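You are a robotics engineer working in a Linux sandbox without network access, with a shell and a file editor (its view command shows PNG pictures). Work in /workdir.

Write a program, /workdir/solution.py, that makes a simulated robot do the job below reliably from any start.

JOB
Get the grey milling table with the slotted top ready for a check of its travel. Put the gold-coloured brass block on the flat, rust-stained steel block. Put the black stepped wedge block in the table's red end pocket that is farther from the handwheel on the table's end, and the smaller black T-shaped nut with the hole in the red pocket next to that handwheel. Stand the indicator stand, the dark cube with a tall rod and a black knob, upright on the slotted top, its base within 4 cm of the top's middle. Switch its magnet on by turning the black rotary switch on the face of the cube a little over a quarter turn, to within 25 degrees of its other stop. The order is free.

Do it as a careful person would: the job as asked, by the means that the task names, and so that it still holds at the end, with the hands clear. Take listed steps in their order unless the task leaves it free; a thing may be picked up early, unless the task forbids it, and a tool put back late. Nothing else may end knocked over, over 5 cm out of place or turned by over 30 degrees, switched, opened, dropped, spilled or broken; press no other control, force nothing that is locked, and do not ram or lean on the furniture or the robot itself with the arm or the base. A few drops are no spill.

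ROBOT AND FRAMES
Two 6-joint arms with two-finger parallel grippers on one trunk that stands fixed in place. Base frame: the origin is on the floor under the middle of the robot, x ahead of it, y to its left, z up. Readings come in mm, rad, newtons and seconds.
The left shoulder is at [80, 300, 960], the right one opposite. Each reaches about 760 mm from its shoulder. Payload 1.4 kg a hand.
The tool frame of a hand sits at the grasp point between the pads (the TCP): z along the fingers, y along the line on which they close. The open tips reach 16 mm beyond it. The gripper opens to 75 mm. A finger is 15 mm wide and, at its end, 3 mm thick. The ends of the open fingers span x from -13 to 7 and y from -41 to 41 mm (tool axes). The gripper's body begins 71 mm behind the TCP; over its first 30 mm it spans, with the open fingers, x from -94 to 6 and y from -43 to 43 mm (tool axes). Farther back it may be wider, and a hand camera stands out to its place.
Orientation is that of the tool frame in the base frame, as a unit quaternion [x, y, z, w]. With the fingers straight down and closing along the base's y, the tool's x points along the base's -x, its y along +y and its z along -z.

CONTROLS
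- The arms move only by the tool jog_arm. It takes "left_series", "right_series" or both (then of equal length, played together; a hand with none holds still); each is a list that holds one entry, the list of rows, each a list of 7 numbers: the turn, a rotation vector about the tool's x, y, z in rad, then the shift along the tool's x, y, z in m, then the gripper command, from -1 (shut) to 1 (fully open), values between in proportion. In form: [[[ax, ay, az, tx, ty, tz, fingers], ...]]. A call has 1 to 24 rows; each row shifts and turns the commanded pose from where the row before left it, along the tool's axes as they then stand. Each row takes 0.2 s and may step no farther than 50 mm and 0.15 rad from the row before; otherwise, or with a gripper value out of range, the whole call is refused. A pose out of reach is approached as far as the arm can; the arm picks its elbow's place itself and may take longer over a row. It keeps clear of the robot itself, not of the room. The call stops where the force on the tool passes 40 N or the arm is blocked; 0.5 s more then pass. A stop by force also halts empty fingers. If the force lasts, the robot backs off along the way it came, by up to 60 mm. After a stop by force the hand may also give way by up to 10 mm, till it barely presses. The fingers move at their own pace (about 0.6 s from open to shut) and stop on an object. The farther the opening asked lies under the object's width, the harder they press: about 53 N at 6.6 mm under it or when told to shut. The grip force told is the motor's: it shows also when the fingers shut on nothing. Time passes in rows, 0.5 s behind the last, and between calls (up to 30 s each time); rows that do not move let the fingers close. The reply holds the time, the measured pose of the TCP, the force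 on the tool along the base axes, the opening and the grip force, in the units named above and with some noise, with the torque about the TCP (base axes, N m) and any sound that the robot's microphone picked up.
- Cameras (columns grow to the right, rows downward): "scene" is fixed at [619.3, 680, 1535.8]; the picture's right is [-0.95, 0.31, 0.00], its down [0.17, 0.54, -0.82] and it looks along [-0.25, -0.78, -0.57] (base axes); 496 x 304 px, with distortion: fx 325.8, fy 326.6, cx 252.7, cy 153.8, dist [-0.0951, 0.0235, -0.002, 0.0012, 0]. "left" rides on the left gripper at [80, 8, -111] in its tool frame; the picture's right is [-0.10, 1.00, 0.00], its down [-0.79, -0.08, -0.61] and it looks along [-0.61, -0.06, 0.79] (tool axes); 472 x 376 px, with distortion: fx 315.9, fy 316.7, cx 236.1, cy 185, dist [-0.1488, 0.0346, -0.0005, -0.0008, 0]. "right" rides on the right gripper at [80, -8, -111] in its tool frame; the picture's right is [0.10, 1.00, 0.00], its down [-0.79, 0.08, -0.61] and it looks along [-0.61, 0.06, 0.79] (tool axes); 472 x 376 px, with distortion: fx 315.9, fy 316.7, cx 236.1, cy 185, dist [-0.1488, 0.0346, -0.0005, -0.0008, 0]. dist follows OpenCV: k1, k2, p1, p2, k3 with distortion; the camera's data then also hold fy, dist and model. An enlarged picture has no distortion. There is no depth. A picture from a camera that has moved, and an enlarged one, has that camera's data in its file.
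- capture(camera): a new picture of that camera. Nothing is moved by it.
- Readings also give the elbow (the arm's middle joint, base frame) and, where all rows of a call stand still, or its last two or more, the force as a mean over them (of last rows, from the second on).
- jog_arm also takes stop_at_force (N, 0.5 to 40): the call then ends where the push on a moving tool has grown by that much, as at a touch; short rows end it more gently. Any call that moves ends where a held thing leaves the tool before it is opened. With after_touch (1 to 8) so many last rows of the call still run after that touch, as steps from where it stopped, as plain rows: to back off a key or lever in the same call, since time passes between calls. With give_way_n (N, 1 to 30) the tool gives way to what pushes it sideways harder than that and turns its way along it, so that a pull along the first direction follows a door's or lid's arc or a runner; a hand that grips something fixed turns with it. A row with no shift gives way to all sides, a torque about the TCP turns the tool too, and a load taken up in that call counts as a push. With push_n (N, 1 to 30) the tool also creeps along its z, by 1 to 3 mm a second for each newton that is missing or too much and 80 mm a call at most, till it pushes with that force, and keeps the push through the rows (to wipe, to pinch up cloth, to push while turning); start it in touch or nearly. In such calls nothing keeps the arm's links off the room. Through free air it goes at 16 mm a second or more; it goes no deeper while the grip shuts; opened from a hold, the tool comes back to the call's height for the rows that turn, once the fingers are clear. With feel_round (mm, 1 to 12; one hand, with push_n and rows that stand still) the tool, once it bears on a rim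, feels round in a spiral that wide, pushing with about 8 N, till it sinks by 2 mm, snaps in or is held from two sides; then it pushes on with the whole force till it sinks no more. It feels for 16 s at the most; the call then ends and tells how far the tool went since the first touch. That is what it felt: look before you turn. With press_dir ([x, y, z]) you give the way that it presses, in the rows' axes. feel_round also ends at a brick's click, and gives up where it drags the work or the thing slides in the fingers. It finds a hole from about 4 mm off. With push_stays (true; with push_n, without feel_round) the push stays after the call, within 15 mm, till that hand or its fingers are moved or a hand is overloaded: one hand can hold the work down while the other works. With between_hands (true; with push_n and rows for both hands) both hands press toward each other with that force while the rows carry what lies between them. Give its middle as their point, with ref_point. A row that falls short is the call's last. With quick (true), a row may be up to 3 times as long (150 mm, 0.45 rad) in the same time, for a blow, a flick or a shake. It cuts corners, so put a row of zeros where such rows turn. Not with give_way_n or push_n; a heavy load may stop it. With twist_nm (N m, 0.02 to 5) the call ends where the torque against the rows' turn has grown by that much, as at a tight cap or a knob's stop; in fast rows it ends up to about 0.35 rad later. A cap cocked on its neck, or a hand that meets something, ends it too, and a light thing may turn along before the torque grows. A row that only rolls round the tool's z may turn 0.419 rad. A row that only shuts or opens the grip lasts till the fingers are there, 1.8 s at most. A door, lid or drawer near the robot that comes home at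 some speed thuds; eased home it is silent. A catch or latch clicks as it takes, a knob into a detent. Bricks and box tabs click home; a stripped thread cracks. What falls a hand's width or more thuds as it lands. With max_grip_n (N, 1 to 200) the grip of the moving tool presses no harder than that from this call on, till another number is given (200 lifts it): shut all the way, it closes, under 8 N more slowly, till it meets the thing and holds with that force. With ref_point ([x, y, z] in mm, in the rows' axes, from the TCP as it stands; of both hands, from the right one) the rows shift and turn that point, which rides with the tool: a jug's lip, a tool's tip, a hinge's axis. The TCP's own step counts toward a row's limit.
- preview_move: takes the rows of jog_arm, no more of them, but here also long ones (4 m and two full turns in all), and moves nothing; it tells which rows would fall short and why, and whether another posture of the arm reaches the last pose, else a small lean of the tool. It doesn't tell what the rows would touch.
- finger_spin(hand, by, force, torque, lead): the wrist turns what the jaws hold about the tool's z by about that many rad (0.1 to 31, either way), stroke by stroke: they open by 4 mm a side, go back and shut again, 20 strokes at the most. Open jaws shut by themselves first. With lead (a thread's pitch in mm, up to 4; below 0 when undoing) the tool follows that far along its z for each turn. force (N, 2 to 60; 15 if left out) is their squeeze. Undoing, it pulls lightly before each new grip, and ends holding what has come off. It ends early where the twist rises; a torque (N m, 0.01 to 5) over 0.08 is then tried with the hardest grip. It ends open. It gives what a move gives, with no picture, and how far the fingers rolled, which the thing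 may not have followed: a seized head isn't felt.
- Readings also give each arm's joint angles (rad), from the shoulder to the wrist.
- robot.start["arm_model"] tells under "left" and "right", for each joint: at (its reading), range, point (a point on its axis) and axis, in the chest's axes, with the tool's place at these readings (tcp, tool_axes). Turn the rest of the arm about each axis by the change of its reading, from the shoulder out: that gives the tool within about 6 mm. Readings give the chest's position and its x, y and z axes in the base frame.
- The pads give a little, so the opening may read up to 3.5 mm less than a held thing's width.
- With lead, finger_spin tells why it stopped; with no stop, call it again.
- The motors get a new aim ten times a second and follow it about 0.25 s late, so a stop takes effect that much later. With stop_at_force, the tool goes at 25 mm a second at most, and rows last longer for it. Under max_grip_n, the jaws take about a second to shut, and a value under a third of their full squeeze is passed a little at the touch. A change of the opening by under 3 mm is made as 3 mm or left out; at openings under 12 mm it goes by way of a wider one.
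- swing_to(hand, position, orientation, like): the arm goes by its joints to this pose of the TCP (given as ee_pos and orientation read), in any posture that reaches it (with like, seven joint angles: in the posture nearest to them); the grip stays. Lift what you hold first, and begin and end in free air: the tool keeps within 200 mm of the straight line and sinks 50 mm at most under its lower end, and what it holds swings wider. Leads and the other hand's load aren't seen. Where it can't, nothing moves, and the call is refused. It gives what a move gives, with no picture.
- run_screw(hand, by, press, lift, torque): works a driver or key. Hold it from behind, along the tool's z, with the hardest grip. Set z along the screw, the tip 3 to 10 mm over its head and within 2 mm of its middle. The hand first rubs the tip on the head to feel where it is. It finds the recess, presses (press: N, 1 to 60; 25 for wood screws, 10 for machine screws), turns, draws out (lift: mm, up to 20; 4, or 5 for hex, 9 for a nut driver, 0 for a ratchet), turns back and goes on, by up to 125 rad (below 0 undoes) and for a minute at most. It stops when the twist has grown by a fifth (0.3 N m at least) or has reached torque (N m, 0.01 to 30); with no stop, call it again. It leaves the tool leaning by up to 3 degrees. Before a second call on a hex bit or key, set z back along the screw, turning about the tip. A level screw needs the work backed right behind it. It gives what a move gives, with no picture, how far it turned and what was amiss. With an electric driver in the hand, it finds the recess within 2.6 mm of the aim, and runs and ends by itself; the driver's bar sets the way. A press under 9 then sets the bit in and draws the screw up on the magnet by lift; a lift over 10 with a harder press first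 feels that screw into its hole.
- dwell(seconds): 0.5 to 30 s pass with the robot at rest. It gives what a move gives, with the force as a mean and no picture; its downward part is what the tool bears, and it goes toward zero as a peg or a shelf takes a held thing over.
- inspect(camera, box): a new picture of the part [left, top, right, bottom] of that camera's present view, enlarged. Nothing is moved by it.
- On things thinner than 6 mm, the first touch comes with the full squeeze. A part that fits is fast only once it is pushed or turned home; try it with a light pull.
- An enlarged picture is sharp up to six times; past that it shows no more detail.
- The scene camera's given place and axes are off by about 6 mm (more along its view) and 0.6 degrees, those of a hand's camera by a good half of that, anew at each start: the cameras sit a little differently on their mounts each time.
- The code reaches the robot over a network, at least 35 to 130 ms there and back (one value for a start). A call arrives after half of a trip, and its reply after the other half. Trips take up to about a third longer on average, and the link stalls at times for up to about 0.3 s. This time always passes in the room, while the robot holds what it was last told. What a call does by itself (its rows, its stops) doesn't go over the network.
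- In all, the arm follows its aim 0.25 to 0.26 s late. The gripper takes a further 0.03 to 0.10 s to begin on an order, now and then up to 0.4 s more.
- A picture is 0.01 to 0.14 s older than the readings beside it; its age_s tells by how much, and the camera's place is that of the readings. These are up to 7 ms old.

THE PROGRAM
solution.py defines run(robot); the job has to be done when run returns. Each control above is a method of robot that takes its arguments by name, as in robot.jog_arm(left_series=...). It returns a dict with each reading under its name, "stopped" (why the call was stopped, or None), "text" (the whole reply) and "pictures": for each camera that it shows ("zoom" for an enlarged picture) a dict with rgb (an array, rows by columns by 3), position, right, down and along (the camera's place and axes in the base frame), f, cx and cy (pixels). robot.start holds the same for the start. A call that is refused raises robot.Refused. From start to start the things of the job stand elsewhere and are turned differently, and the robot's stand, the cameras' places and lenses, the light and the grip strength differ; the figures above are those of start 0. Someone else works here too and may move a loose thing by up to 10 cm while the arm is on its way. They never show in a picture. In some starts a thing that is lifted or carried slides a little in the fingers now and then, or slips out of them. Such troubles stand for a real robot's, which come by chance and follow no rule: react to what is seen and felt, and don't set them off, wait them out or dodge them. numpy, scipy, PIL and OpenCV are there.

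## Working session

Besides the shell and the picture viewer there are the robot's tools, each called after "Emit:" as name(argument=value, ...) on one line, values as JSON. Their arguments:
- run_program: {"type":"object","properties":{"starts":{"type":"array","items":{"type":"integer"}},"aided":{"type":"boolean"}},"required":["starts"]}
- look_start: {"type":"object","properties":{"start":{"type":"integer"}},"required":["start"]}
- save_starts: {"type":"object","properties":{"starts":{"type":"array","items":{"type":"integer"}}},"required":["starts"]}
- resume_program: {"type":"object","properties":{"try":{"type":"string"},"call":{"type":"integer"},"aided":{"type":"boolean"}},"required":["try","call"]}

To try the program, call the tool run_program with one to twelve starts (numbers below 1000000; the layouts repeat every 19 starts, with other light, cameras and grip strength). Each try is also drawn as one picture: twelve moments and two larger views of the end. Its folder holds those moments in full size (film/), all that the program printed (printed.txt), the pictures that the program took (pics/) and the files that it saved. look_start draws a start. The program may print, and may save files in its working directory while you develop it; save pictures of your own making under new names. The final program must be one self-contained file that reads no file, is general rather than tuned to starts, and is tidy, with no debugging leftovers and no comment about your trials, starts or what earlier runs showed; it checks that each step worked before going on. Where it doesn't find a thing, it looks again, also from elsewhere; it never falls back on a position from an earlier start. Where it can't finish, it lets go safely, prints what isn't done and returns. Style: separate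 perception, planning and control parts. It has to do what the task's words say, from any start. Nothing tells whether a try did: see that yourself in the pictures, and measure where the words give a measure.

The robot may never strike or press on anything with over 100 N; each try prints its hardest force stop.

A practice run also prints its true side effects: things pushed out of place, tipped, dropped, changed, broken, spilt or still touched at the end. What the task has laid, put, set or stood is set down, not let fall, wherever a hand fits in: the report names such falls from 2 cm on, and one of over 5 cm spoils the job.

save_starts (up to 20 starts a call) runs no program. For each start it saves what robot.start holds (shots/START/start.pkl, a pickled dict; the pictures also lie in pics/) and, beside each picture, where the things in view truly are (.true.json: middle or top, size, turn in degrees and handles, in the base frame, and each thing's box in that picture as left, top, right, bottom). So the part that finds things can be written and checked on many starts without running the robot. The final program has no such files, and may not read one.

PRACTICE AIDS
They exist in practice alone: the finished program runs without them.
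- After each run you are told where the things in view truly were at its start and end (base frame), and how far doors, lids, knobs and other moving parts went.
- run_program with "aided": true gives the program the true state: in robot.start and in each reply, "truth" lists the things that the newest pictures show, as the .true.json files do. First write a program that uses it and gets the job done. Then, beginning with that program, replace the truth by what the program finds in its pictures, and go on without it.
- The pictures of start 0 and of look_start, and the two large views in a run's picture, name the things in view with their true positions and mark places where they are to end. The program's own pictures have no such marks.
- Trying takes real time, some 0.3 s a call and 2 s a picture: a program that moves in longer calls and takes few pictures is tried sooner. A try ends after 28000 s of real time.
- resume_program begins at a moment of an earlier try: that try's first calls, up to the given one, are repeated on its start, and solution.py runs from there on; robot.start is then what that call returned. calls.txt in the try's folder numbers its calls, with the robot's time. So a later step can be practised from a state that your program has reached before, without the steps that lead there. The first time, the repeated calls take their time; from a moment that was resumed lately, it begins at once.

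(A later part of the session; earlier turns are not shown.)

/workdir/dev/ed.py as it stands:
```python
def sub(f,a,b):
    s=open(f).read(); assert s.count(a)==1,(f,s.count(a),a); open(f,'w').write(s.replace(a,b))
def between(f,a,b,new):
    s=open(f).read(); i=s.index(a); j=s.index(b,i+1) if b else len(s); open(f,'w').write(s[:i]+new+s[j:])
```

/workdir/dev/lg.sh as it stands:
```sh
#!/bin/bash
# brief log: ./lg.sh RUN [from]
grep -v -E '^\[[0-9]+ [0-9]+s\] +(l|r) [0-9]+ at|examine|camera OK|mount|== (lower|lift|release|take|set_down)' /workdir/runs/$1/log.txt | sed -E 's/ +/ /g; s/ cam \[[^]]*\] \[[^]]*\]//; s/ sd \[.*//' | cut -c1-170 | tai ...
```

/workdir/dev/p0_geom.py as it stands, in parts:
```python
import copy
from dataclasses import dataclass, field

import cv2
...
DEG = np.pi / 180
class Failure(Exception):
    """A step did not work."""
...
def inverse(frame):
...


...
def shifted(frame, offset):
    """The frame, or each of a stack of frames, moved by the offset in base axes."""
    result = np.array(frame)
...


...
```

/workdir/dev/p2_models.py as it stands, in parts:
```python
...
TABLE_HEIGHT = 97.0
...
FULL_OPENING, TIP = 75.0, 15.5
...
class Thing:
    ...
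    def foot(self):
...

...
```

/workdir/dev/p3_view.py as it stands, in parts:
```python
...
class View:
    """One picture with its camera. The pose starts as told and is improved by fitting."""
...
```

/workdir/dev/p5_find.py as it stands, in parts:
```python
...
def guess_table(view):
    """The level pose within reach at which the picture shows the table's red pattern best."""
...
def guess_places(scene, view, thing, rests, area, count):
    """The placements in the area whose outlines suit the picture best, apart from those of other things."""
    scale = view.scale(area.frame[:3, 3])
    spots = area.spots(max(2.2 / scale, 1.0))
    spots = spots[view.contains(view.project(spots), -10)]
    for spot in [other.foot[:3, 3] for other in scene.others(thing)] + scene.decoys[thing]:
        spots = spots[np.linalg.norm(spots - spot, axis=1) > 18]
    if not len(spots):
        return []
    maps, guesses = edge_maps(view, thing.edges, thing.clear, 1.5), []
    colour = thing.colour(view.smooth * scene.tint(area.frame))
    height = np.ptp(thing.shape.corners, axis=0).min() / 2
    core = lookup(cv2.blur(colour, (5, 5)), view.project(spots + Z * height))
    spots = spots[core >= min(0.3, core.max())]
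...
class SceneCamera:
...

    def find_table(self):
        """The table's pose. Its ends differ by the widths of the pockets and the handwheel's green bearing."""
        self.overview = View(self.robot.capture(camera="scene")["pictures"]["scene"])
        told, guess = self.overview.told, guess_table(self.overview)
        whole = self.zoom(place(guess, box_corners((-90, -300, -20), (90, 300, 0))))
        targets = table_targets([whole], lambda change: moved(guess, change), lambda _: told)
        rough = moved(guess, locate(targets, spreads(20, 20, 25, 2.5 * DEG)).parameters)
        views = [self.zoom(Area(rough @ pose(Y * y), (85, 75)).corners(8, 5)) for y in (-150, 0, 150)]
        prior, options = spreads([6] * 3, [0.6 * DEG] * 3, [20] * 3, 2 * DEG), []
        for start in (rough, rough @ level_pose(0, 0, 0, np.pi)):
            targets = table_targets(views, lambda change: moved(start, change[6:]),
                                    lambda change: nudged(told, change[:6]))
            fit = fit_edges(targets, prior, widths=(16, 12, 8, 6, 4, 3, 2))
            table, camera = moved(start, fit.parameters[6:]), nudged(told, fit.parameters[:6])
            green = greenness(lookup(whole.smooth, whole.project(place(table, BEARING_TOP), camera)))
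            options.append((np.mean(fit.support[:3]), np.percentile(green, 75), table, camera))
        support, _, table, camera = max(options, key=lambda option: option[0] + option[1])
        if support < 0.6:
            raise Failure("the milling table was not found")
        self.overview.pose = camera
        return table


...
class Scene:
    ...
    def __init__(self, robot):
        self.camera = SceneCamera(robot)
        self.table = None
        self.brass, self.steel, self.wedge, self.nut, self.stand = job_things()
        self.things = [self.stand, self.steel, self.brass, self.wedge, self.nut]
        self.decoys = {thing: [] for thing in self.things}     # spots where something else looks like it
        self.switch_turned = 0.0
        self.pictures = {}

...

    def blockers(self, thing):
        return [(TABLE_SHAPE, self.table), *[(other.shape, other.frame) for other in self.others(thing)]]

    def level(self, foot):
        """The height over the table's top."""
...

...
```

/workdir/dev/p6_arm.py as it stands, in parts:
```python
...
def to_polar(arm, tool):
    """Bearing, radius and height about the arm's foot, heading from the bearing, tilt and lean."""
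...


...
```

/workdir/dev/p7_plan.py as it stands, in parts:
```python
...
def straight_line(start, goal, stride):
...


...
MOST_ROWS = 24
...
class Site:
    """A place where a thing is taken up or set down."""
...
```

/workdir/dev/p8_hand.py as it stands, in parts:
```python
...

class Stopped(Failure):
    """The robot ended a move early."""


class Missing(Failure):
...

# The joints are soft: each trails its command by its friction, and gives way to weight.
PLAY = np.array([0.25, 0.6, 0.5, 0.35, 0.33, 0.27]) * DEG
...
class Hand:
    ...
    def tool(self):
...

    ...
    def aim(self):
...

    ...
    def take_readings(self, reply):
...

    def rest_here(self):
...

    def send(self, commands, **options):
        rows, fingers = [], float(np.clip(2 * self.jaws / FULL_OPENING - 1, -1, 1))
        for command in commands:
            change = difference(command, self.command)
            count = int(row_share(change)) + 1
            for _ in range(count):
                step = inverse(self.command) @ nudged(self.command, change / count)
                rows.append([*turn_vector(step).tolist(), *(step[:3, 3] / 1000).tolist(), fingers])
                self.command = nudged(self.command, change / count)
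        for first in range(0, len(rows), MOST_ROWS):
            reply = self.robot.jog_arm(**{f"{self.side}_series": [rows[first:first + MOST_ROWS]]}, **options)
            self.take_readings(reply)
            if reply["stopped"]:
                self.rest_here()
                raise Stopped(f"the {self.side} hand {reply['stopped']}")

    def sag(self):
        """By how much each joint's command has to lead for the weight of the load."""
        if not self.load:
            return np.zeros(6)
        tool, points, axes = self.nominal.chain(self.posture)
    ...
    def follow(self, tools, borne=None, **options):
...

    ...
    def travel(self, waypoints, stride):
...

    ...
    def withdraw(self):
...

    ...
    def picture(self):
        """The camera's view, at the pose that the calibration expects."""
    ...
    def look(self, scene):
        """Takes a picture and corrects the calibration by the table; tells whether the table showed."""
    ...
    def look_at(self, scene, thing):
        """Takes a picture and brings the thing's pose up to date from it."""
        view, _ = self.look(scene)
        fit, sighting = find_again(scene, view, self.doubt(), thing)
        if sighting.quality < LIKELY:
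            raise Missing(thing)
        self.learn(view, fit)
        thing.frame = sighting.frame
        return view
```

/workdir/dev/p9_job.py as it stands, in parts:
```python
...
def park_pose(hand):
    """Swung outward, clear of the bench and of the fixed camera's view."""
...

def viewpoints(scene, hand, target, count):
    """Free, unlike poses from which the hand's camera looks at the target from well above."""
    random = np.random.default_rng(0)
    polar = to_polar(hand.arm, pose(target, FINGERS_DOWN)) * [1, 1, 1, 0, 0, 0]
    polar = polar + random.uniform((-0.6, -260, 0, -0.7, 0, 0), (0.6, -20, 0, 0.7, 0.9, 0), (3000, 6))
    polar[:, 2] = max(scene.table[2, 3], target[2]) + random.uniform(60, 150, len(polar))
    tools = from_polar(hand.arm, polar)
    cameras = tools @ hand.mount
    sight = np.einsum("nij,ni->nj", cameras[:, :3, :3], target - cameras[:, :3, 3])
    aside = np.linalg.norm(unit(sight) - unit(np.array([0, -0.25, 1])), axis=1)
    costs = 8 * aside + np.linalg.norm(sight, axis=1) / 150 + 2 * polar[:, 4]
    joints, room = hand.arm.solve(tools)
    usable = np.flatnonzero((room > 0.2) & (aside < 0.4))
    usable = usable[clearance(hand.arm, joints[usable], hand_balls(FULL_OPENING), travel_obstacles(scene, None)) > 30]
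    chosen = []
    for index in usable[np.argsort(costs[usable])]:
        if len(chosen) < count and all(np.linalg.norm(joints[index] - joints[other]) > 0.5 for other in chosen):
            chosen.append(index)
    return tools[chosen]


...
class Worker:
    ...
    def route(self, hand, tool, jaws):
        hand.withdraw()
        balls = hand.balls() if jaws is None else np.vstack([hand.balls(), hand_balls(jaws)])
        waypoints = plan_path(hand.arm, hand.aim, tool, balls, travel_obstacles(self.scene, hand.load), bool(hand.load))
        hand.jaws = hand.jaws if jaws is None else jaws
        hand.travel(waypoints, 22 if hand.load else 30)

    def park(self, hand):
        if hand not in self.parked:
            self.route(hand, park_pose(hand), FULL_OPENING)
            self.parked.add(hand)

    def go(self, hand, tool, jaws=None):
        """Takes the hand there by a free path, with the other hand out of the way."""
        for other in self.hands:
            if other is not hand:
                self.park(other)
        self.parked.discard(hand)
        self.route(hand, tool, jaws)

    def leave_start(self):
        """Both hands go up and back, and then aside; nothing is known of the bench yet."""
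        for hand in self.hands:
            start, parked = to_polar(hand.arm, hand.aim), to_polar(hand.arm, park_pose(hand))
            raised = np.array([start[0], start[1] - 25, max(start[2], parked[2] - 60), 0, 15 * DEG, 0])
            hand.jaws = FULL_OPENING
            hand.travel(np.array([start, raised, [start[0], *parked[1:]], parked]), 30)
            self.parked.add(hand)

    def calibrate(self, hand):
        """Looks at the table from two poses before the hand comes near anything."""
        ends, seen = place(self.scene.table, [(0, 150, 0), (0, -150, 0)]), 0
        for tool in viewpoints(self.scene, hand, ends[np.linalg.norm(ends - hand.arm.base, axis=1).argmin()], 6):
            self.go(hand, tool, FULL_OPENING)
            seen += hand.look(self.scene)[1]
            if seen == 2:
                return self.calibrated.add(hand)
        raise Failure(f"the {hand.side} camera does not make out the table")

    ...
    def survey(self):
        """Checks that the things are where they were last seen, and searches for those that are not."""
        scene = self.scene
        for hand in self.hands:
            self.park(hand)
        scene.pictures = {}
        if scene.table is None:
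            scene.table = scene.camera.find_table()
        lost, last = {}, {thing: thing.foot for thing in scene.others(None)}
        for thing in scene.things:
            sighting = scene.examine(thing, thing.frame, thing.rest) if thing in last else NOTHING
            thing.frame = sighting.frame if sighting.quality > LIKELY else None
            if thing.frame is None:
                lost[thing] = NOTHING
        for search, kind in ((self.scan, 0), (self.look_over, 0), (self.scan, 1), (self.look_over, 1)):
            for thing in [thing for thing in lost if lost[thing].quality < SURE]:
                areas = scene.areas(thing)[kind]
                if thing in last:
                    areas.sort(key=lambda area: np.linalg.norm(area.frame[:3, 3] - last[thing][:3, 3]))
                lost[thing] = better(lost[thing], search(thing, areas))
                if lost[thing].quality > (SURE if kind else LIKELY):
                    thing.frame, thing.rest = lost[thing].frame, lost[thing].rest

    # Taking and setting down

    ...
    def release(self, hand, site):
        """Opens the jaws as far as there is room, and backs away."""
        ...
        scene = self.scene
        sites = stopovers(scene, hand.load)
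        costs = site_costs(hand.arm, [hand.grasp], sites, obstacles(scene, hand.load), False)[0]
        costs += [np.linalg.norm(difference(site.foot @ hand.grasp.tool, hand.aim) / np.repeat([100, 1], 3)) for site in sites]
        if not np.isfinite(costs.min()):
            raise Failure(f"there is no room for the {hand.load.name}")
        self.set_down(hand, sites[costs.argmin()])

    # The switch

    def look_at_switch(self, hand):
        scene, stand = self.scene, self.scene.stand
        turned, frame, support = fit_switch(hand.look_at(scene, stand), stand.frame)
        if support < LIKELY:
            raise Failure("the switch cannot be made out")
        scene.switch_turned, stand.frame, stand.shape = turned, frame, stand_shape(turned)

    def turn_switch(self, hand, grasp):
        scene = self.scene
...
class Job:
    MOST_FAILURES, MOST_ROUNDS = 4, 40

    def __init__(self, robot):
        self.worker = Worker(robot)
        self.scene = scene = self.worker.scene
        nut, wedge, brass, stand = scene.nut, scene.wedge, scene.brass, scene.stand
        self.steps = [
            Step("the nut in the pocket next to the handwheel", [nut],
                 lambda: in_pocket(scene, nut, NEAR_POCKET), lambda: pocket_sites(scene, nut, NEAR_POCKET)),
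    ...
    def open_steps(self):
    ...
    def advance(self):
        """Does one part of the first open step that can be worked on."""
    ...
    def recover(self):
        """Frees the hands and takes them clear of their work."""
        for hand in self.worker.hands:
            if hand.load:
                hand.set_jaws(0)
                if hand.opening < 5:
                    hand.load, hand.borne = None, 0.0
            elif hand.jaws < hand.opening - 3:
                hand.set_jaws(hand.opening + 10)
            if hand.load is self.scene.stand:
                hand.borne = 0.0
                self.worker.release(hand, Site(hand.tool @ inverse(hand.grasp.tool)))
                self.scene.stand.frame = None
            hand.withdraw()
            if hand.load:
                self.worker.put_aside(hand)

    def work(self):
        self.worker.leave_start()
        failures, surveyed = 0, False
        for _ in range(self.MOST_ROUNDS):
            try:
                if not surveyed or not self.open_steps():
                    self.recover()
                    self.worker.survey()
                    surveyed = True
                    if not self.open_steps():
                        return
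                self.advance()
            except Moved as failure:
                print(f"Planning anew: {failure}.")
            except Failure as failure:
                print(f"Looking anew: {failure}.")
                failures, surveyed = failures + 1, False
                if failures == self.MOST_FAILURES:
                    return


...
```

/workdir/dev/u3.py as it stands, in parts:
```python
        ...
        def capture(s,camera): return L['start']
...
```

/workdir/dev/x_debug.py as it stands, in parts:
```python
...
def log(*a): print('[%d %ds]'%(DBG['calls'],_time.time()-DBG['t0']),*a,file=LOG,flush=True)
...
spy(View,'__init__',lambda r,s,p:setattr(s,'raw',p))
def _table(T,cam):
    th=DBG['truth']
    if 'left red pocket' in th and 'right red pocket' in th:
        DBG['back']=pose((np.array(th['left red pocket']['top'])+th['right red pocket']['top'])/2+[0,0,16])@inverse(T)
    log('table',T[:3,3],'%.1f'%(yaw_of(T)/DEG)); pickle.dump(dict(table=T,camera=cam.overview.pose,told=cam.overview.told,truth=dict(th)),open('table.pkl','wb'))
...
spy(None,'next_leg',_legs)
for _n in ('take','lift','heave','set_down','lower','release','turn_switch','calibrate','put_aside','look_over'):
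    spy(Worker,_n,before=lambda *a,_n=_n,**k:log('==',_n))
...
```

```bash
cd /workdir/dev; cp -r . /tmp/dev_bak_$(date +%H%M) 2>/dev/null; cat > /tmp/e1.py <<'EOF'
from ed import *
f='p9_job.py'
sub(f,'''def viewpoints(scene''','''def way_aside(hand):
    """Polar waypoints up and back, and then to the parking pose; they need no knowledge of the bench."""
    start, parked = to_polar(hand.arm, hand.aim), to_polar(hand.arm, park_pose(hand))
    raised = np.array([start[0], start[1] - 25, max(start[2], parked[2] - 60), 0, 15 * DEG, 0])
    return np.array([start, raised, [start[0], *parked[1:]], parked])


def way_to_lookout(hand):
    """Polar waypoints from the parking pose to one from which the hand's camera overlooks the bench."""
    parked = to_polar(hand.arm, park_pose(hand))
    high = np.array([parked[0], 200, parked[2] + 110, 0, 15 * DEG, 0])
    return np.array([parked, high, [-0.4 * parked[0], *high[1:]]])


def viewpoints(scene''')
between(f,'    def park(self, hand):','    def go(self','''    def park(self, hand):
        if hand in self.parked:
            return
        if self.scene.table is None:
            hand.jaws = FULL_OPENING
            hand.travel(way_aside(hand), 30)
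        else:
            self.route(hand, park_pose(hand), FULL_OPENING)
        self.parked.add(hand)

''')
between(f,'    def leave_start(self):','    def calibrate(self','''    def overlook(self, hand):
        """A picture of the bench from the parked hand's camera."""
        way = way_to_lookout(hand)
        self.parked.discard(hand)
        hand.travel(way, 30)
        view = hand.picture()
        hand.travel(way[::-1], 30)
        self.parked.add(hand)
        return view

    def find_table(self):
        """Finds it with the fixed camera; where that fails, a hand's camera shows it where to look."""
        for hand in (None, *self.hands):
            self.scene.table = self.scene.camera.find_table(hand and self.overlook(hand))
            if self.scene.table is not None:
                return
        raise Failure("the milling table was not found")

''')
sub(f,'''            scene.table = scene.camera.find_table()
''','''            self.find_table()
''')
sub(f,'''                    thing.frame, thing.rest = lost[thing].frame, lost[thing].rest
''','''                    thing.frame, thing.rest = lost[thing].frame, lost[thing].rest
        scene.misses.update({thing: [] for thing in lost if thing.frame is None})
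''')
sub(f,'''    # The switch

    def look_at_switch''','''    def let_go(self, hand):
        """Lowers the load, if there is one, until it rests on something, and leaves it there."""
        thing = hand.load
        if not thing:
            return
        while hand.tool[2, 3] < hand.aim[2, 3] + 10 and self.scene.level(hand.aim) > -TABLE_HEIGHT - 15:
            hand.follow(straight_line(hand.aim, shifted(hand.aim, -Z * 15), 5), borne=0.0)
        self.release(hand, Site(hand.tool @ inverse(hand.grasp.tool)))
        thing.frame = None

    # The switch

    def look_at_switch''')
between(f,'''            if hand.load is self.scene.stand:''','''            hand.withdraw()
            if hand.load:''','''            if hand.load is self.scene.stand:
                hand.borne = 0.0
                self.worker.let_go(hand)
''')
between(f,'    def work(self):',None,'''    def give_up(self):
        """Sets down what is held, at a free place if it can, and parks the hands."""
        worker = self.worker
        for action in (self.recover, *[partial(skill, hand) for skill in (worker.let_go, worker.park)
                                       for hand in worker.hands]):
            with suppress(Failure):
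                action()

    def work(self):
        """Goes on until a survey finds all steps done; after a failure it frees the hands and surveys first."""
        failures, surveyed = 0, False
        for _ in range(self.MOST_ROUNDS):
            try:
                if not surveyed or not self.open_steps():
                    self.recover()
                    self.worker.survey()
                    surveyed = True
                    if not self.open_steps():
                        return
                self.advance()
            except Moved as failure:
                print(f"Planning anew: {failure}.")
            except Failure as failure:
                print(f"Looking anew: {failure}.")
                failures, surveyed = failures + 1, False
                if failures == self.MOST_FAILURES:
                    break
        self.give_up()


def run(robot):
    job = Job(robot)
    job.work()
    for step in job.open_steps():
        print(f"Not done: {step.words}.")
''')
sub(f,'MOST_FAILURES, MOST_ROUNDS = 4, 40','MOST_FAILURES, MOST_ROUNDS = 6, 50')
sub('p0_geom.py','''from dataclasses import dataclass, field
''','''from contextlib import suppress
from dataclasses import dataclass, field
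from functools import partial
''')
f='p5_find.py'
between(f,'    def find_table(self):','        whole = ','''    def find_table(self, other_view=None):
        """The table's pose, or None; it is looked for where the other view, or else the overview, seems to show it.

        Its ends differ by the widths of the pockets and the handwheel's green bearing.
        """
        self.overview = View(self.robot.capture(camera="scene")["pictures"]["scene"])
        told, guess = self.overview.told, guess_table(other_view or self.overview)
''')
sub(f,'''        if support < 0.6:
            raise Failure("the milling table was not found")
        self.overview.pose = camera
        return table
''','''        self.overview.pose = camera
        return table if support > 0.6 else None
''')
sub(f,'''        self.decoys = {thing: [] for thing in self.things}     # spots where something else looks like it
''','''        self.misses = {thing: [] for thing in self.things}     # spots where a hand's camera did not find it
''')
sub(f,'''    def blockers(self, thing):''','''    def decoys(self, thing):
        """Spots where the thing was missed more than once: something else looks like it there."""
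        spots = np.reshape(self.misses[thing], (-1, 3))
        return list(spots[(cdist(spots, spots) < 10).sum(1) > 1])

    def blockers(self, thing):''')
sub(f,'scene.decoys[thing]','scene.decoys(thing)')
f='p8_hand.py'
sub(f,'''            raise Missing(thing)
''','''            scene.misses[thing].append(thing.foot[:3, 3])
            raise Failure(f"the {thing.name} is not where it was")
''')
between(f,'class Stopped(Failure):','# The joints are soft','')
sub(f,'''            reply = self.robot.jog_arm(**{f"{self.side}_series": [rows[first:first + MOST_ROWS]]}, **options)
            self.take_readings(reply)
            if reply["stopped"]:
                self.rest_here()
                raise Stopped(f"the {self.side} hand {reply['stopped']}")
''','''            try:
                reply = self.robot.jog_arm(**{f"{self.side}_series": [rows[first:first + MOST_ROWS]]}, **options)
                self.take_readings(reply)
                hitch = reply["stopped"]
            except self.robot.Refused as refusal:
                hitch = f"refused, {refusal}"
            if hitch:
                self.rest_here()
                raise Failure(f"a move of the {self.side} hand ended early ({hitch})")
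''')
sub('x_debug.py','def _table(T,cam):\n','def _table(T,cam,*a):\n    if T is None: return log("table none")\n')
sub('x_debug.py',"'put_aside','look_over')","'put_aside','look_over','let_go','overlook')")
EOF
PYTHONPATH=. python3 /tmp/e1.py; grep -n "Stopped\|Missing\|leave_start" p*.py x_debug.py; ./mk.sh x_debug.py; cat lib.py | head -20; timeout 500 python3 u6.py 9 11 14
```

```text
import glob,os,pickle,sys,json
D=os.path.dirname(os.path.abspath(__file__))
for f in sorted(glob.glob(D+'/p[0-9]*_*.py')): exec(compile(open(f).read(),f,'exec'))
sys.path.insert(0,D+'/..')
from mont import mont
np.set_printoptions(precision=2,suppress=True,linewidth=180)
def draw(view,items,scale=1,gain=1.0):
    im=cv2.resize(np.clip(view.rgb[...,::-1]*gain,0,255).astype(np.uint8),None,fx=scale,fy=scale,interpolation=cv2.INTER_CUBIC)
    for k,(shape,frame) in enumerate(items):
        o=outline_of(view,shape,frame,max(0.5,5/scale/view.scale(frame[:3,3])))
        for p in view.project(place(frame,o.points)):
            x,y=((p+0.5)*scale-0.5).round().astype(int)
            if 0<=x<im.shape[1] and 0<=y<im.shape[0]: im[y,x]=[(0,255,0),(255,255,0),(0,255,255),(255,0,255)][k%4]
    return im
def truth(lst): return {t['name']:t for t in lst}
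9 T-n:r12/t39>(0,-196,0) wed:r17/t48>(-48,192,-20) bra:l25/t57>(-124,282,7) ind:l12/t95>(-13,9,-50) sw:r 10
11 T-n:r22/t35>(-48,-196,10) bra:r50/t28>(-99,356,40) wed:r25/t35>(-26,130,160) ind:r12/t75>(0,-4,-100) wed:r25/t35>(0,192,180) sw:r 69
14 T-n:r12/t35>(0,-196,0) wed:r25/t42>(-48,192,180) bra:r25/t45>(-120,331,-12) ind:l12/t85>(0,130,40) ind:r12/t75>(0,-4,-60) sw:r 11
```

Emit:
run_program(starts=[9,11,14,3], aided=true)

```text
start 9: the program ran to its end; ended at 820 s after 303 calls; force stops 0; side effects: none; picture: runs/017_start9/film.png
truly, at the start (base frame, mm): brass block middle [602.0, -39.0, 990.0], turned 65.0 degrees; steel block middle [454.0, 108.0, 890.0], turned -83.0 degrees; step block middle [603.0, -241.0, 992.0], turned -108.0 degrees; left red pocket top [578.0, 19.0, 961.0], turned -90.0 degrees; T-slot nut middle [600.0, -318.0, 984.0], turned 17.0 degrees; right red pocket top [578.0, -369.0, 961.0], turned -90.0 degrees; magnetic indicator stand middle [614.0, 164.0, 992.0], turned 39.0 degrees; slotted table top top [578.0, -178.0, 977.0], turned -90.0 degrees; magnet switch middle [637.0, 136.0, 906.0], turned to 0.0 degrees (shut 0.0, open 100.0); front handwheel middle [411.0, -164.0, 911.0], turned to -1.6 degrees (shut 0.0, open 360.0); front handwheel grip middle [367.0, -134.0, 898.0], turned to -0.4 degrees (shut 0.0, open 360.0); stand arm middle [603.0, 172.0, 985.0], turned to -0.0 degrees (shut 0.0, open 360.0); stand clamp middle [614.0, 164.0, 1012.0], slid to -0.0 (shut -10.0, open 75.0); cross slide table middle [556.0, -170.0, 905.0], turned -90.0 degrees; clamp knob middle [635.0, 184.0, 1012.0], turned to 180.0 degrees (shut 0.0, open 180.0); slotted table middle [578.0, -187.0, 960.0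], slid to -0.0 (shut -95.0, open 115.0)
truly, at the end (base frame, mm): brass block middle [454.0, 108.0, 912.0], turned 23.0 degrees; steel block middle [454.0, 108.0, 890.0], turned -83.0 degrees; step block middle [530.0, 20.0, 976.0], turned -20.0 degrees; left red pocket top [578.0, 19.0, 961.0], turned -90.0 degrees; T-slot nut middle [626.0, -305.0, 983.0], turned 0.0 degrees; right red pocket top [578.0, -369.0, 961.0], turned -90.0 degrees; magnetic indicator stand middle [562.0, -171.0, 1090.0], turned -51.0 degrees; slotted table top top [578.0, -178.0, 977.0], turned -90.0 degrees; magnet switch middle [534.0, -193.0, 1003.0], turned to 99.6 degrees (shut 0.0, open 100.0); end handwheel middle [578.0, -453.0, 954.0], turned to 0.9 degrees (shut 0.0, open 360.0); front handwheel middle [411.0, -164.0, 911.0], turned to -2.0 degrees (shut 0.0, open 360.0); front handwheel grip middle [367.0, -134.0, 898.0], turned to -0.4 degrees (shut 0.0, open 360.0); end handwheel grip middle [596.0, -497.0, 927.0], turned to 0.1 degrees (shut 0.0, open 360.0)
truly, parts that move: magnet switch turns from 0 (shut) to 100 (open) degrees: 0 at the start, 0 to 99.6 on the way, 99.6 at the end; front handwheel turns from 0 (shut) to 360 (open) degrees: -1.6 at the start, -2 to -1.6 on the way, -2 at the end; front handwheel grip turns from 0 (shut) to 360 (open) degrees: -0.4 at the start, -0.4 to -0.4 on the way, -0.4 at the end; stand arm turns from 0 (shut) to 360 (open) degrees: -0 at the start, -0 to 0.1 on the way, 0.1 at the end; stand clamp slides from -10 (shut) to 75 (open) mm: -0 at the start, -0.7 to -0 on the way, -0.7 at the end; clamp knob turns from 0 (shut) to 180 (open) degrees: 180 at the start, 180 to 180 on the way, 180 at the end; slotted table slides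 from -95 (shut) to 115 (open) mm: -0 at the start, -0 to -0 on the way, -0 at the end; saddle slides from -25 (shut) to 75 (open) mm: -0 at the start, -0 to -0 on the way, -0 at the end
Looking anew: the T-nut is not where it was.
Looking anew: the T-nut is not where it was.
Looking anew: the T-nut is not where it was.
Looking anew: no open step can be worked on.
Looking anew: no open step can be worked on.
Looking anew: no open step can be worked on.
Not done: the nut in the pocket next to the handwheel.

start 11: the program ran to its end; ended at 354 s after 111 calls; force stops 0; side effects: none; picture: runs/017_start11/film.png
truly, at the start (base frame, mm): brass block middle [497.0, -172.0, 990.0], turned 24.0 degrees; steel block middle [430.0, 82.0, 890.0], turned 40.0 degrees; step block middle [550.0, -292.0, 992.0], turned 151.0 degrees; left red pocket top [529.0, -81.0, 961.0], turned -90.0 degrees; T-slot nut middle [463.0, -421.0, 984.0], turned 75.0 degrees; right red pocket top [528.0, -469.0, 961.0], turned -90.0 degrees; magnetic indicator stand middle [507.0, -36.0, 992.0], turned -72.0 degrees; slotted table top top [529.0, -278.0, 977.0], turned -90.0 degrees; front handwheel middle [361.0, -264.0, 911.0], turned to -1.6 degrees (shut 0.0, open 360.0); front handwheel grip middle [318.0, -234.0, 898.0], turned to -1.1 degrees (shut 0.0, open 360.0); cross slide table middle [507.0, -270.0, 905.0], turned -90.0 degrees; saddle middle [528.0, -270.0, 931.0], slid to -0.0 (shut -25.0, open 75.0); slotted table middle [529.0, -287.0, 960.0], slid to -0.0 (shut -95.0, open 115.0); end handwheel middle [528.0, -554.0, 954.0], turned to 0.6 degrees (shut 0.0, open 360.0); stand arm middle [519.0, -28.0, 985.0], turned to 0.0 degrees (shut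 0.0, open 360.0); clamp knob middle [518.0, -63.0, 1012.0], turned to 180.0 degrees (shut 0.0, open 180.0)
truly, at the end (base frame, mm): brass block middle [429.0, 84.0, 912.0], turned 40.0 degrees; steel block middle [430.0, 82.0, 890.0], turned 40.0 degrees; step block middle [484.0, -81.0, 976.0], turned 100.0 degrees; left red pocket top [529.0, -81.0, 961.0], turned -90.0 degrees; T-slot nut middle [482.0, -471.0, 968.0], turned 10.0 degrees; right red pocket top [528.0, -469.0, 961.0], turned -90.0 degrees; magnetic indicator stand middle [531.0, -280.0, 1090.0], turned -111.0 degrees; slotted table top top [529.0, -278.0, 977.0], turned -90.0 degrees; magnet switch middle [498.0, -266.0, 1003.0], turned to 99.4 degrees (shut 0.0, open 100.0); right wing screw middle [428.0, -316.0, 946.0], turned to 0.0 degrees (shut 0.0, open 180.0); front handwheel middle [361.0, -264.0, 911.0], turned to -1.7 degrees (shut 0.0, open 360.0); front handwheel grip middle [318.0, -234.0, 898.0], turned to -1.1 degrees (shut 0.0, open 360.0); end handwheel middle [528.0, -554.0, 954.0], turned to 0.7 degrees (shut 0.0, open 360.0); clamp knob middle [523.0, -307.0, 1109.0], turned to 180.0 degrees (shut 0.0, open 180.0); stand clamp middle [531.0, -280.0, 1109.0], slid to -0.3 (shut -10.0, open 75.0); slotted table middle [529.0, -287.0, 960.0], slid to -0.0 (shut -95.0, open 115.0)
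truly, parts that move: front handwheel turns from 0 (shut) to 360 (open) degrees: -1.6 at the start, -1.7 to -1.6 on the way, -1.7 at the end; front handwheel grip turns from 0 (shut) to 360 (open) degrees: -1.1 at the start, -1.1 to -1.1 on the way, -1.1 at the end; saddle slides from -25 (shut) to 75 (open) mm: -0 at the start, -0 to -0 on the way, -0 at the end; slotted table slides from -95 (shut) to 115 (open) mm: -0 at the start, -0 to -0 on the way, -0 at the end; end handwheel turns from 0 (shut) to 360 (open) degrees: 0.6 at the start, 0.6 to 0.7 on the way, 0.7 at the end; stand arm turns from 0 (shut) to 360 (open) degrees: 0 at the start, 0 to 0 on the way, 0 at the end; clamp knob turns from 0 (shut) to 180 (open) degrees: 180 at the start, 180 to 180 on the way, 180 at the end; stand clamp slides from -10 (shut) to 75 (open) mm: -0 at the start, -0.3 to -0 on the way, -0.3 at the end

start 14: the program ran to its end; ended at 445 s after 156 calls; force stops 0; side effects: none; picture: runs/017_start14/film.png
truly, at the start (base frame, mm): brass block middle [571.0, -67.0, 990.0], turned -91.0 degrees; steel block middle [458.0, 107.0, 890.0], turned -102.0 degrees; step block middle [549.0, -219.0, 992.0], turned 171.0 degrees; left red pocket top [579.0, -31.0, 961.0], turned -90.0 degrees; T-slot nut middle [507.0, -274.0, 984.0], turned -37.0 degrees; right red pocket top [578.0, -419.0, 961.0], turned -90.0 degrees; magnetic indicator stand middle [685.0, 131.0, 992.0], turned 108.0 degrees; slotted table top top [578.0, -228.0, 977.0], turned -90.0 degrees; magnet switch middle [719.0, 143.0, 906.0], turned to 0.0 degrees (shut 0.0, open 100.0); front handwheel grip middle [368.0, -184.0, 898.0], turned to -1.2 degrees (shut 0.0,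 open 360.0); front handwheel middle [411.0, -214.0, 911.0], turned to -2.5 degrees (shut 0.0, open 360.0); cross slide table middle [557.0, -220.0, 905.0], turned -90.0 degrees; saddle middle [578.0, -220.0, 931.0], slid to -0.0 (shut -25.0, open 75.0); slotted table middle [578.0, -237.0, 960.0], slid to -0.0 (shut -95.0, open 115.0); clamp knob middle [674.0, 158.0, 1012.0], turned to 180.0 degrees (shut 0.0, open 180.0); stand arm middle [674.0, 123.0, 985.0], turned to -0.0 degrees (shut 0.0, open 360.0)
truly, at the end (base frame, mm): brass block middle [456.0, 106.0, 912.0], turned -11.0 degrees; steel block middle [458.0, 107.0, 890.0], turned -102.0 degrees; step block middle [531.0, -33.0, 976.0], turned 180.0 degrees; left red pocket top [579.0, -31.0, 961.0], turned -90.0 degrees; T-slot nut middle [583.0, -422.0, 968.0], turned 0.0 degrees; right red pocket top [578.0, -419.0, 961.0], turned -90.0 degrees; magnetic indicator stand middle [578.0, -219.0, 1090.0], turned -60.0 degrees; front handwheel middle [411.0, -214.0, 911.0], turned to -2.6 degrees (shut 0.0, open 360.0); front handwheel grip middle [368.0, -184.0, 898.0], turned to -1.2 degrees (shut 0.0, open 360.0); end handwheel middle [578.0, -503.0, 954.0], turned to 0.6 degrees (shut 0.0, open 360.0); end handwheel grip middle [596.0, -547.0, 927.0], turned to 0.5 degrees (shut 0.0, open 360.0)
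truly, parts that move: magnet switch turns from 0 (shut) to 100 (open) degrees: 0 at the start, 0 to 99.4 on the way, 99.4 at the end; front handwheel grip turns from 0 (shut) to 360 (open) degrees: -1.2 at the start, -1.2 to -1.2 on the way, -1.2 at the end; front handwheel turns from 0 (shut) to 360 (open) degrees: -2.5 at the start, -2.6 to -2.5 on the way, -2.6 at the end; saddle slides from -25 (shut) to 75 (open) mm: -0 at the start, -0 to -0 on the way, -0 at the end; slotted table slides from -95 (shut) to 115 (open) mm: -0 at the start, -0 to -0 on the way, -0 at the end; clamp knob turns from 0 (shut) to 180 (open) degrees: 180 at the start, 180 to 180 on the way, 180 at the end; stand arm turns from 0 (shut) to 360 (open) degrees: -0 at the start, -0 to -0 on the way, 0 at the end; end handwheel turns from 0 (shut) to 360 (open) degrees: 0.6 at the start, 0.6 to 0.6 on the way, 0.6 at the end
Looking anew: the wedge block is not where it was.

start 3: the program ran to its end; ended at 409 s after 147 calls; force stops 0; side effects: none; picture: runs/017_start3/film.png
truly, at the start (base frame, mm): brass block middle [498.0, 21.0, 990.0], turned 12.0 degrees; steel block middle [429.0, 276.0, 890.0], turned -94.0 degrees; step block middle [504.0, -98.0, 992.0], turned -84.0 degrees; left red pocket top [529.0, 70.0, 961.0], turned -90.0 degrees; T-slot nut middle [456.0, -206.0, 984.0], turned -23.0 degrees; right red pocket top [528.0, -318.0, 961.0], turned -90.0 degrees; magnetic indicator stand middle [563.0, 152.0, 992.0], turned -146.0 degrees; slotted table top top [528.0, -128.0, 977.0], turned -90.0 degrees; magnet switch middle [543.0, 182.0, 906.0], turned to 0.0 degrees (shut 0.0, open 100.0); right wing screw middle [427.0, -166.0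, 946.0], turned to 0.0 degrees (shut 0.0, open 180.0); front handwheel middle [361.0, -114.0, 911.0], turned to -2.2 degrees (shut 0.0, open 360.0); front handwheel grip middle [318.0, -84.0, 898.0], turned to -0.3 degrees (shut 0.0, open 360.0); end handwheel middle [528.0, -403.0, 954.0], turned to 0.4 degrees (shut 0.0, open 360.0); left wing screw middle [427.0, -75.0, 946.0], turned to 0.0 degrees (shut 0.0, open 180.0); cross slide table middle [507.0, -120.0, 905.0], turned -90.0 degrees; slotted table middle [528.0, -137.0, 960.0], slid to -0.0 (shut -95.0, open 115.0)
truly, at the end (base frame, mm): brass block middle [429.0, 279.0, 912.0], turned 161.0 degrees; steel block middle [430.0, 276.0, 890.0], turned -94.0 degrees; step block middle [528.0, 69.0, 976.0], turned -90.0 degrees; left red pocket top [529.0, 70.0, 961.0], turned -90.0 degrees; T-slot nut middle [531.0, -323.0, 968.0], turned -1.0 degrees; right red pocket top [528.0, -318.0, 961.0], turned -90.0 degrees; magnetic indicator stand middle [534.0, -135.0, 1090.0], turned -136.0 degrees; slotted table top top [528.0, -128.0, 977.0], turned -90.0 degrees; magnet switch middle [508.0, -109.0, 1003.0], turned to 1.9 degrees (shut 0.0, open 100.0); grinder switch middle [786.0, 225.0, 905.0], turned to -12.0 degrees (shut -12.0, open 12.0); small bench grinder middle [842.0, 196.0, 930.0], turned -90.0 degrees; end handwheel middle [528.0, -403.0, 954.0], turned to 0.5 degrees (shut 0.0, open 360.0); end handwheel grip middle [546.0, -447.0, 927.0], turned to -0.0 degrees (shut 0.0, open 360.0); large plastic bag middle [902.0, 205.0, 959.0]; small plastic bag middle [806.0, 91.0, 883.0]; right wing screw middle [427.0, -166.0, 946.0], turned to 0.0 degrees (shut 0.0, open 180.0)
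truly, parts that move: magnet switch turns from 0 (shut) to 100 (open) degrees: 0 at the start, 0 to 2.3 on the way, 1.9 at the end; right wing screw turns from 0 (shut) to 180 (open) degrees: 0 at the start, 0 to 0 on the way, 0 at the end; front handwheel turns from 0 (shut) to 360 (open) degrees: -2.2 at the start, -2.2 to -2.2 on the way, -2.2 at the end; front handwheel grip turns from 0 (shut) to 360 (open) degrees: -0.3 at the start, -0.3 to -0.3 on the way, -0.3 at the end; end handwheel turns from 0 (shut) to 360 (open) degrees: 0.4 at the start, 0.4 to 0.5 on the way, 0.5 at the end; left wing screw turns from 0 (shut) to 180 (open) degrees: 0 at the start, 0 to 0 on the way, 0 at the end; slotted table slides from -95 (shut) to 115 (open) mm: -0 at the start, -0 to -0 on the way, -0 at the end; end handwheel grip turns from 0 (shut) to 360 (open) degrees: -0 at the start, -0 to -0 on the way, -0 at the end
Looking anew: the indicator stand is not where it was.
```

```bash
cd /workdir/dev; ./lg.sh 017_start9 | head -60; echo ......; grep -n "FAILURE\|survey\|plan" ../runs/017_start9/log.txt | cut -c1-220
```

```text
[8 49s] table [ 575.8 -183.8 975.3] 0.3
[23 306s] survey [('indic', (36, 338, -97, 39)), ('steel', (-124, 283, -97, 98)), ('brass', (24, 135, 0, 65)), ('wedge', (25, -67, 0, -108)), ('T-nut', (22, -143, 0, 18))
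[23 309s] plan T-nut right cost 5.3 width 11.6 low 8 skew 0 tilt 39 head 21 to [ 0. -196. -16.] 0 goal
[23 309s] == calibrate
[27 329s] plan T-nut right cost 5.4 width 11.6 low 8 skew 0 tilt 42 head 21 to [ 0. -196. -16.] 0 goal
[29 340s] thing T-nut 0.13 (0.18) 74 moved [ 0.1 -1.2 -0.2] [0. 0. 0.1] err [-26.1 -13.9 0.8] 18 tilt 19
[29 340s] FAILURE Failure the T-nut is not where it was
[45 401s] == look_over
[53 445s] == calibrate
[80 585s] == look_over
[96 679s] camera NO 0.95 19 [-0.2 -0.6 0.7] [-0.2 -0.1 -0.2]
[100 709s] camera NO 0.00 0 [0. 0. 0.] [0. 0. 0.]
[102 721s] camera NO 0.00 0 [0. 0. 0.] [0. 0. 0.]
[102 725s] survey [('indic', (36, 338, -97, 39)), ('steel', (-125, 282, -98, 98)), ('brass', (24, 135, 0, 65)), ('wedge', (25, -67, 0, -107)), ('T-nut', (48, -129, 0, 16)
[102 726s] plan T-nut right cost 5.6 width 11.6 low 8 skew 0 tilt 45 head 17 to [ 0. -196. -16.] 0 goal
[105 744s] thing T-nut 0.43 (0.43) 76 moved [2.8 1.3 0.2] [ 0. 0. -4.] err [2.7 2. 1.2] 11 tilt 19
[105 744s] FAILURE Failure the T-nut is not where it was
[111 761s] survey [('indic', (36, 339, -97, 39)), ('steel', (-125, 282, -99, 98)), ('brass', (24, 135, -1, 65)), ('wedge', (25, -67, 0, -108)), ('T-nut', (48, -129, 0, 15
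[111 762s] plan T-nut right cost 5.6 width 11.6 low 8 skew 0 tilt 45 head 17 to [ 0. -196. -16.] 0 goal
[113 772s] thing T-nut 0.42 (0.43) 78 moved [4. 2.2 0.3] [ 0. 0. -5.8] err [4.1 2.9 1.3] 9 tilt 19
[113 772s] FAILURE Failure the T-nut is not where it was
[129 817s] == look_over
[160 937s] == look_over
[176 1008s] camera NO 0.97 13 [-0.1 -0.4 0.6] [-0.2 -0.1 -0.1]
[180 1033s] camera NO 0.00 0 [0. 0. 0.] [0. 0. 0.]
[182 1044s] camera NO 0.00 0 [0. 0. 0.] [0. 0. 0.]
[182 1048s] survey [('indic', (36, 338, -97, 39)), ('steel', (-126, 282, -99, 98)), ('brass', (23, 135, -1, 65)), ('wedge', (25, -67, 0, -107)), ('T-nut', (81, 187, 14, 1
[182 1048s] plan T-nut none 100
[182 1048s] plan T-nut none 100
[182 1048s] plan wedge block right cost 9.4 width 17 low 16 skew 0 tilt 51 head -24 to [-48. 192. -16.] -20 goal
[185 1066s] thing wedge block 0.87 (0.87) 150 moved [-0.2 -0.1 -0.3] [0. 0. 0.1] err [-0.6 -0.6 -0.3] 0 tilt 0
[187 1074s] thing wedge block 0.78 (0.78) 82 moved [ 0. -0.7 0.1] [0. 0. 0.4] err [-0.5 -1.3 -0.2] 1 tilt 0
[193 1101s] load 0.86 85 [-0.4 -0.2 -0.1] err [-1.8 1.5 1.1] 1 tilt 1
[202 1125s] thing wedge block 0.87 (0.87) 129 moved [-0.7 0.9 0.6] [ 0. 0. -0.1] err [-0.7 -2.1 0.6] -0 tilt 0
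[202 1125s] plan T-nut none 100
[202 1125s] plan T-nut none 100
[202 1126s] plan brass block left cost 6.1 width 25 low 2.5 skew 0 tilt 60 head 8 to [-125.6 282.1 -79.1] 23 goal
[207 1147s] thing brass block 0.76 (0.76) 40 moved [ 0.1 0.4 -0. ] [ 0. 0. -0.4] err [-0.5 -0.8 -1.4] -0 tilt 0
[209 1152s] thing brass block 0.89 (0.89) 19 moved [ 0.4 0.6 -0. ] [ 0. 0. -0.6] err [-0.1 -0.2 -1.4] -1 tilt 0
[217 1176s] load 0.83 41 [-0.1 -0.5 2.5] err [-0.1 0.2 0.6] -1 tilt 1
[217 1177s] camera NO 0.05 78 [ 1.2 -0.5 -1.2] [ 0. 0.1 -0. ]
[217 1177s] thing steel block 0.84 (0.84) 175 moved [0.2 0.2 0.3] [0. 0. 0.] err [-1.4 -0.8 -1.8] 0 tilt 0
[224 1193s] camera NO 0.01 239 [-0.2 0.2 0.3] [-0.1 -0.3 0.1]
[224 1194s] thing brass block 0.86 (0.86) 41 moved [-0.2 -0.1 0.1] [0. 0. 0.3] err [-1.6 -0.9 -1.3] -0 tilt 0
[224 1194s] plan T-nut none 100
[224 1194s] plan T-nut none 100
[224 1196s] plan indicator stand left cost 8.4 width 12 low 2.5 skew 0 tilt 95 head 44 to [-12.7 8.7 0. ] -50 goal
[226 1205s] camera NO 0.00 0 [0. 0. 0.] [0. 0. 0.]
[226 1206s] thing indicator stand 0.87 (0.89) 147 moved [0.1 0.1 0. ] [0. 0. 0.1] err [ 0.2 -0.4 0.7] 0 tilt 0
[228 1210s] camera NO 0.00 0 [0. 0. 0.] [0. 0. 0.]
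[228 1211s] thing indicator stand 0.86 (0.86) 220 moved [ 0.1 1. -0.2] [ 0. 0. -0.2] err [0.3 0.6 0.5] -0 tilt 0
[231 1216s] == heave
[235 1286s] camera NO 0.00 0 [0. 0. 0.] [0. 0. 0.]
[235 1287s] thing indicator stand 0.70 (0.76) 194 moved [-0.3 1.3 0.2] [0. 0. 0.8] err [ 0.9 -1.2 -0. ] 1 tilt 0
[235 1287s] plan T-nut none 100
[235 1287s] plan T-nut none 100
[235 1287s] == turn_switch
[239 1310s] thing indicator stand 0.81 (0.81) 212 moved [2.4 5.2 0.1] [ 0. 0. -2.] err [3.4 4.1 0.1] -1 tilt 0
[239 1310s] switch 2 [-0.1 0. -0.8] 0.68 truth 0.0
[241 1319s] thing indicator stand 0.77 (0.77) 175 moved [ 0. -0.3 0.7] [0. 0. 0.3] err [ 3.3 3.8 -0.1] -1 tilt 0
......
9:[23 306s] survey [('indic', (36, 338, -97, 39)), ('steel', (-124, 283, -97, 98)), ('brass', (24, 135, 0, 65)), ('wedge', (25, -67, 0, -108)), ('T-nut', (22, -143, 0, 18))]
10:[23 309s] plan T-nut right cost 5.3 width 11.6 low 8 skew 0 tilt 39 head 21 to [   0. -196.  -16.] 0 goal
17:[27 329s] plan T-nut right cost 5.4 width 11.6 low 8 skew 0 tilt 42 head 21 to [   0. -196.  -16.] 0 goal
22:[29 340s] FAILURE Failure the T-nut is not where it was
80:[102 725s] survey [('indic', (36, 338, -97, 39)), ('steel', (-125, 282, -98, 98)), ('brass', (24, 135, 0, 65)), ('wedge', (25, -67, 0, -107)), ('T-nut', (48, -129, 0, 16))]
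81:[102 726s] plan T-nut right cost 5.6 width 11.6 low 8 skew 0 tilt 45 head 17 to [   0. -196.  -16.] 0 goal
87:[105 744s] FAILURE Failure the T-nut is not where it was
94:[111 761s] survey [('indic', (36, 339, -97, 39)), ('steel', (-125, 282, -99, 98)), ('brass', (24, 135, -1, 65)), ('wedge', (25, -67, 0, -108)), ('T-nut', (48, -129, 0, 15))]
95:[111 762s] plan T-nut right cost 5.6 width 11.6 low 8 skew 0 tilt 45 head 17 to [   0. -196.  -16.] 0 goal
100:[113 772s] FAILURE Failure the T-nut is not where it was
152:[182 1048s] survey [('indic', (36, 338, -97, 39)), ('steel', (-126, 282, -99, 98)), ('brass', (23, 135, -1, 65)), ('wedge', (25, -67, 0, -107)), ('T-nut', (81, 187, 14, 107))]
153:[182 1048s] plan T-nut none 100
154:[182 1048s] plan T-nut none 100
155:[182 1048s] plan wedge block right cost 9.4 width 17 low 16 skew 0 tilt 51 head -24 to [-48. 192. -16.] -20 goal
185:[202 1125s] plan T-nut none 100
186:[202 1125s] plan T-nut none 100
187:[202 1126s] plan brass block left cost 6.1 width 25 low 2.5 skew 0 tilt 60 head 8 to [-125.6  282.1  -79.1] 23 goal
218:[224 1194s] plan T-nut none 100
219:[224 1194s] plan T-nut none 100
220:[224 1196s] plan indicator stand left cost 8.4 width 12 low 2.5 skew 0 tilt 95 head 44 to [-12.7   8.7   0. ] -50 goal
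238:[235 1287s] plan T-nut none 100
239:[235 1287s] plan T-nut none 100
270:[258 1364s] plan T-nut none 100
271:[258 1364s] plan T-nut none 100
272:[258 1364s] FAILURE Failure no open step can be worked on
290:[284 1506s] survey [('indic', (-15, 5, 0, -51)), ('steel', (-126, 282, -99, 98)), ('brass', (-126, 282, -79, 24)), ('wedge', (-48, 194, -16, -20)), ('T-nut', (86, -41, 14, 130))]
291:[284 1506s] plan T-nut none 100
292:[284 1506s] plan T-nut none 100
293:[284 1506s] plan T-nut none 72
294:[284 1507s] plan T-nut none 72
295:[284 1507s] FAILURE Failure no open step can be worked on
309:[302 1608s] survey [('indic', (-15, 5, 1, -51)), ('steel', (-126, 282, -100, 98)), ('brass', (-126, 282, -79, 24)), ('wedge', (-48, 194, -16, -20)), ('T-nut', (86, -38, 14, 120))]
310:[302 1608s] plan T-nut none 100
311:[302 1609s] plan T-nut none 100
312:[302 1609s] plan T-nut none 72
313:[302 1609s] plan T-nut none 72
314:[302 1609s] FAILURE Failure no open step can be worked on
```

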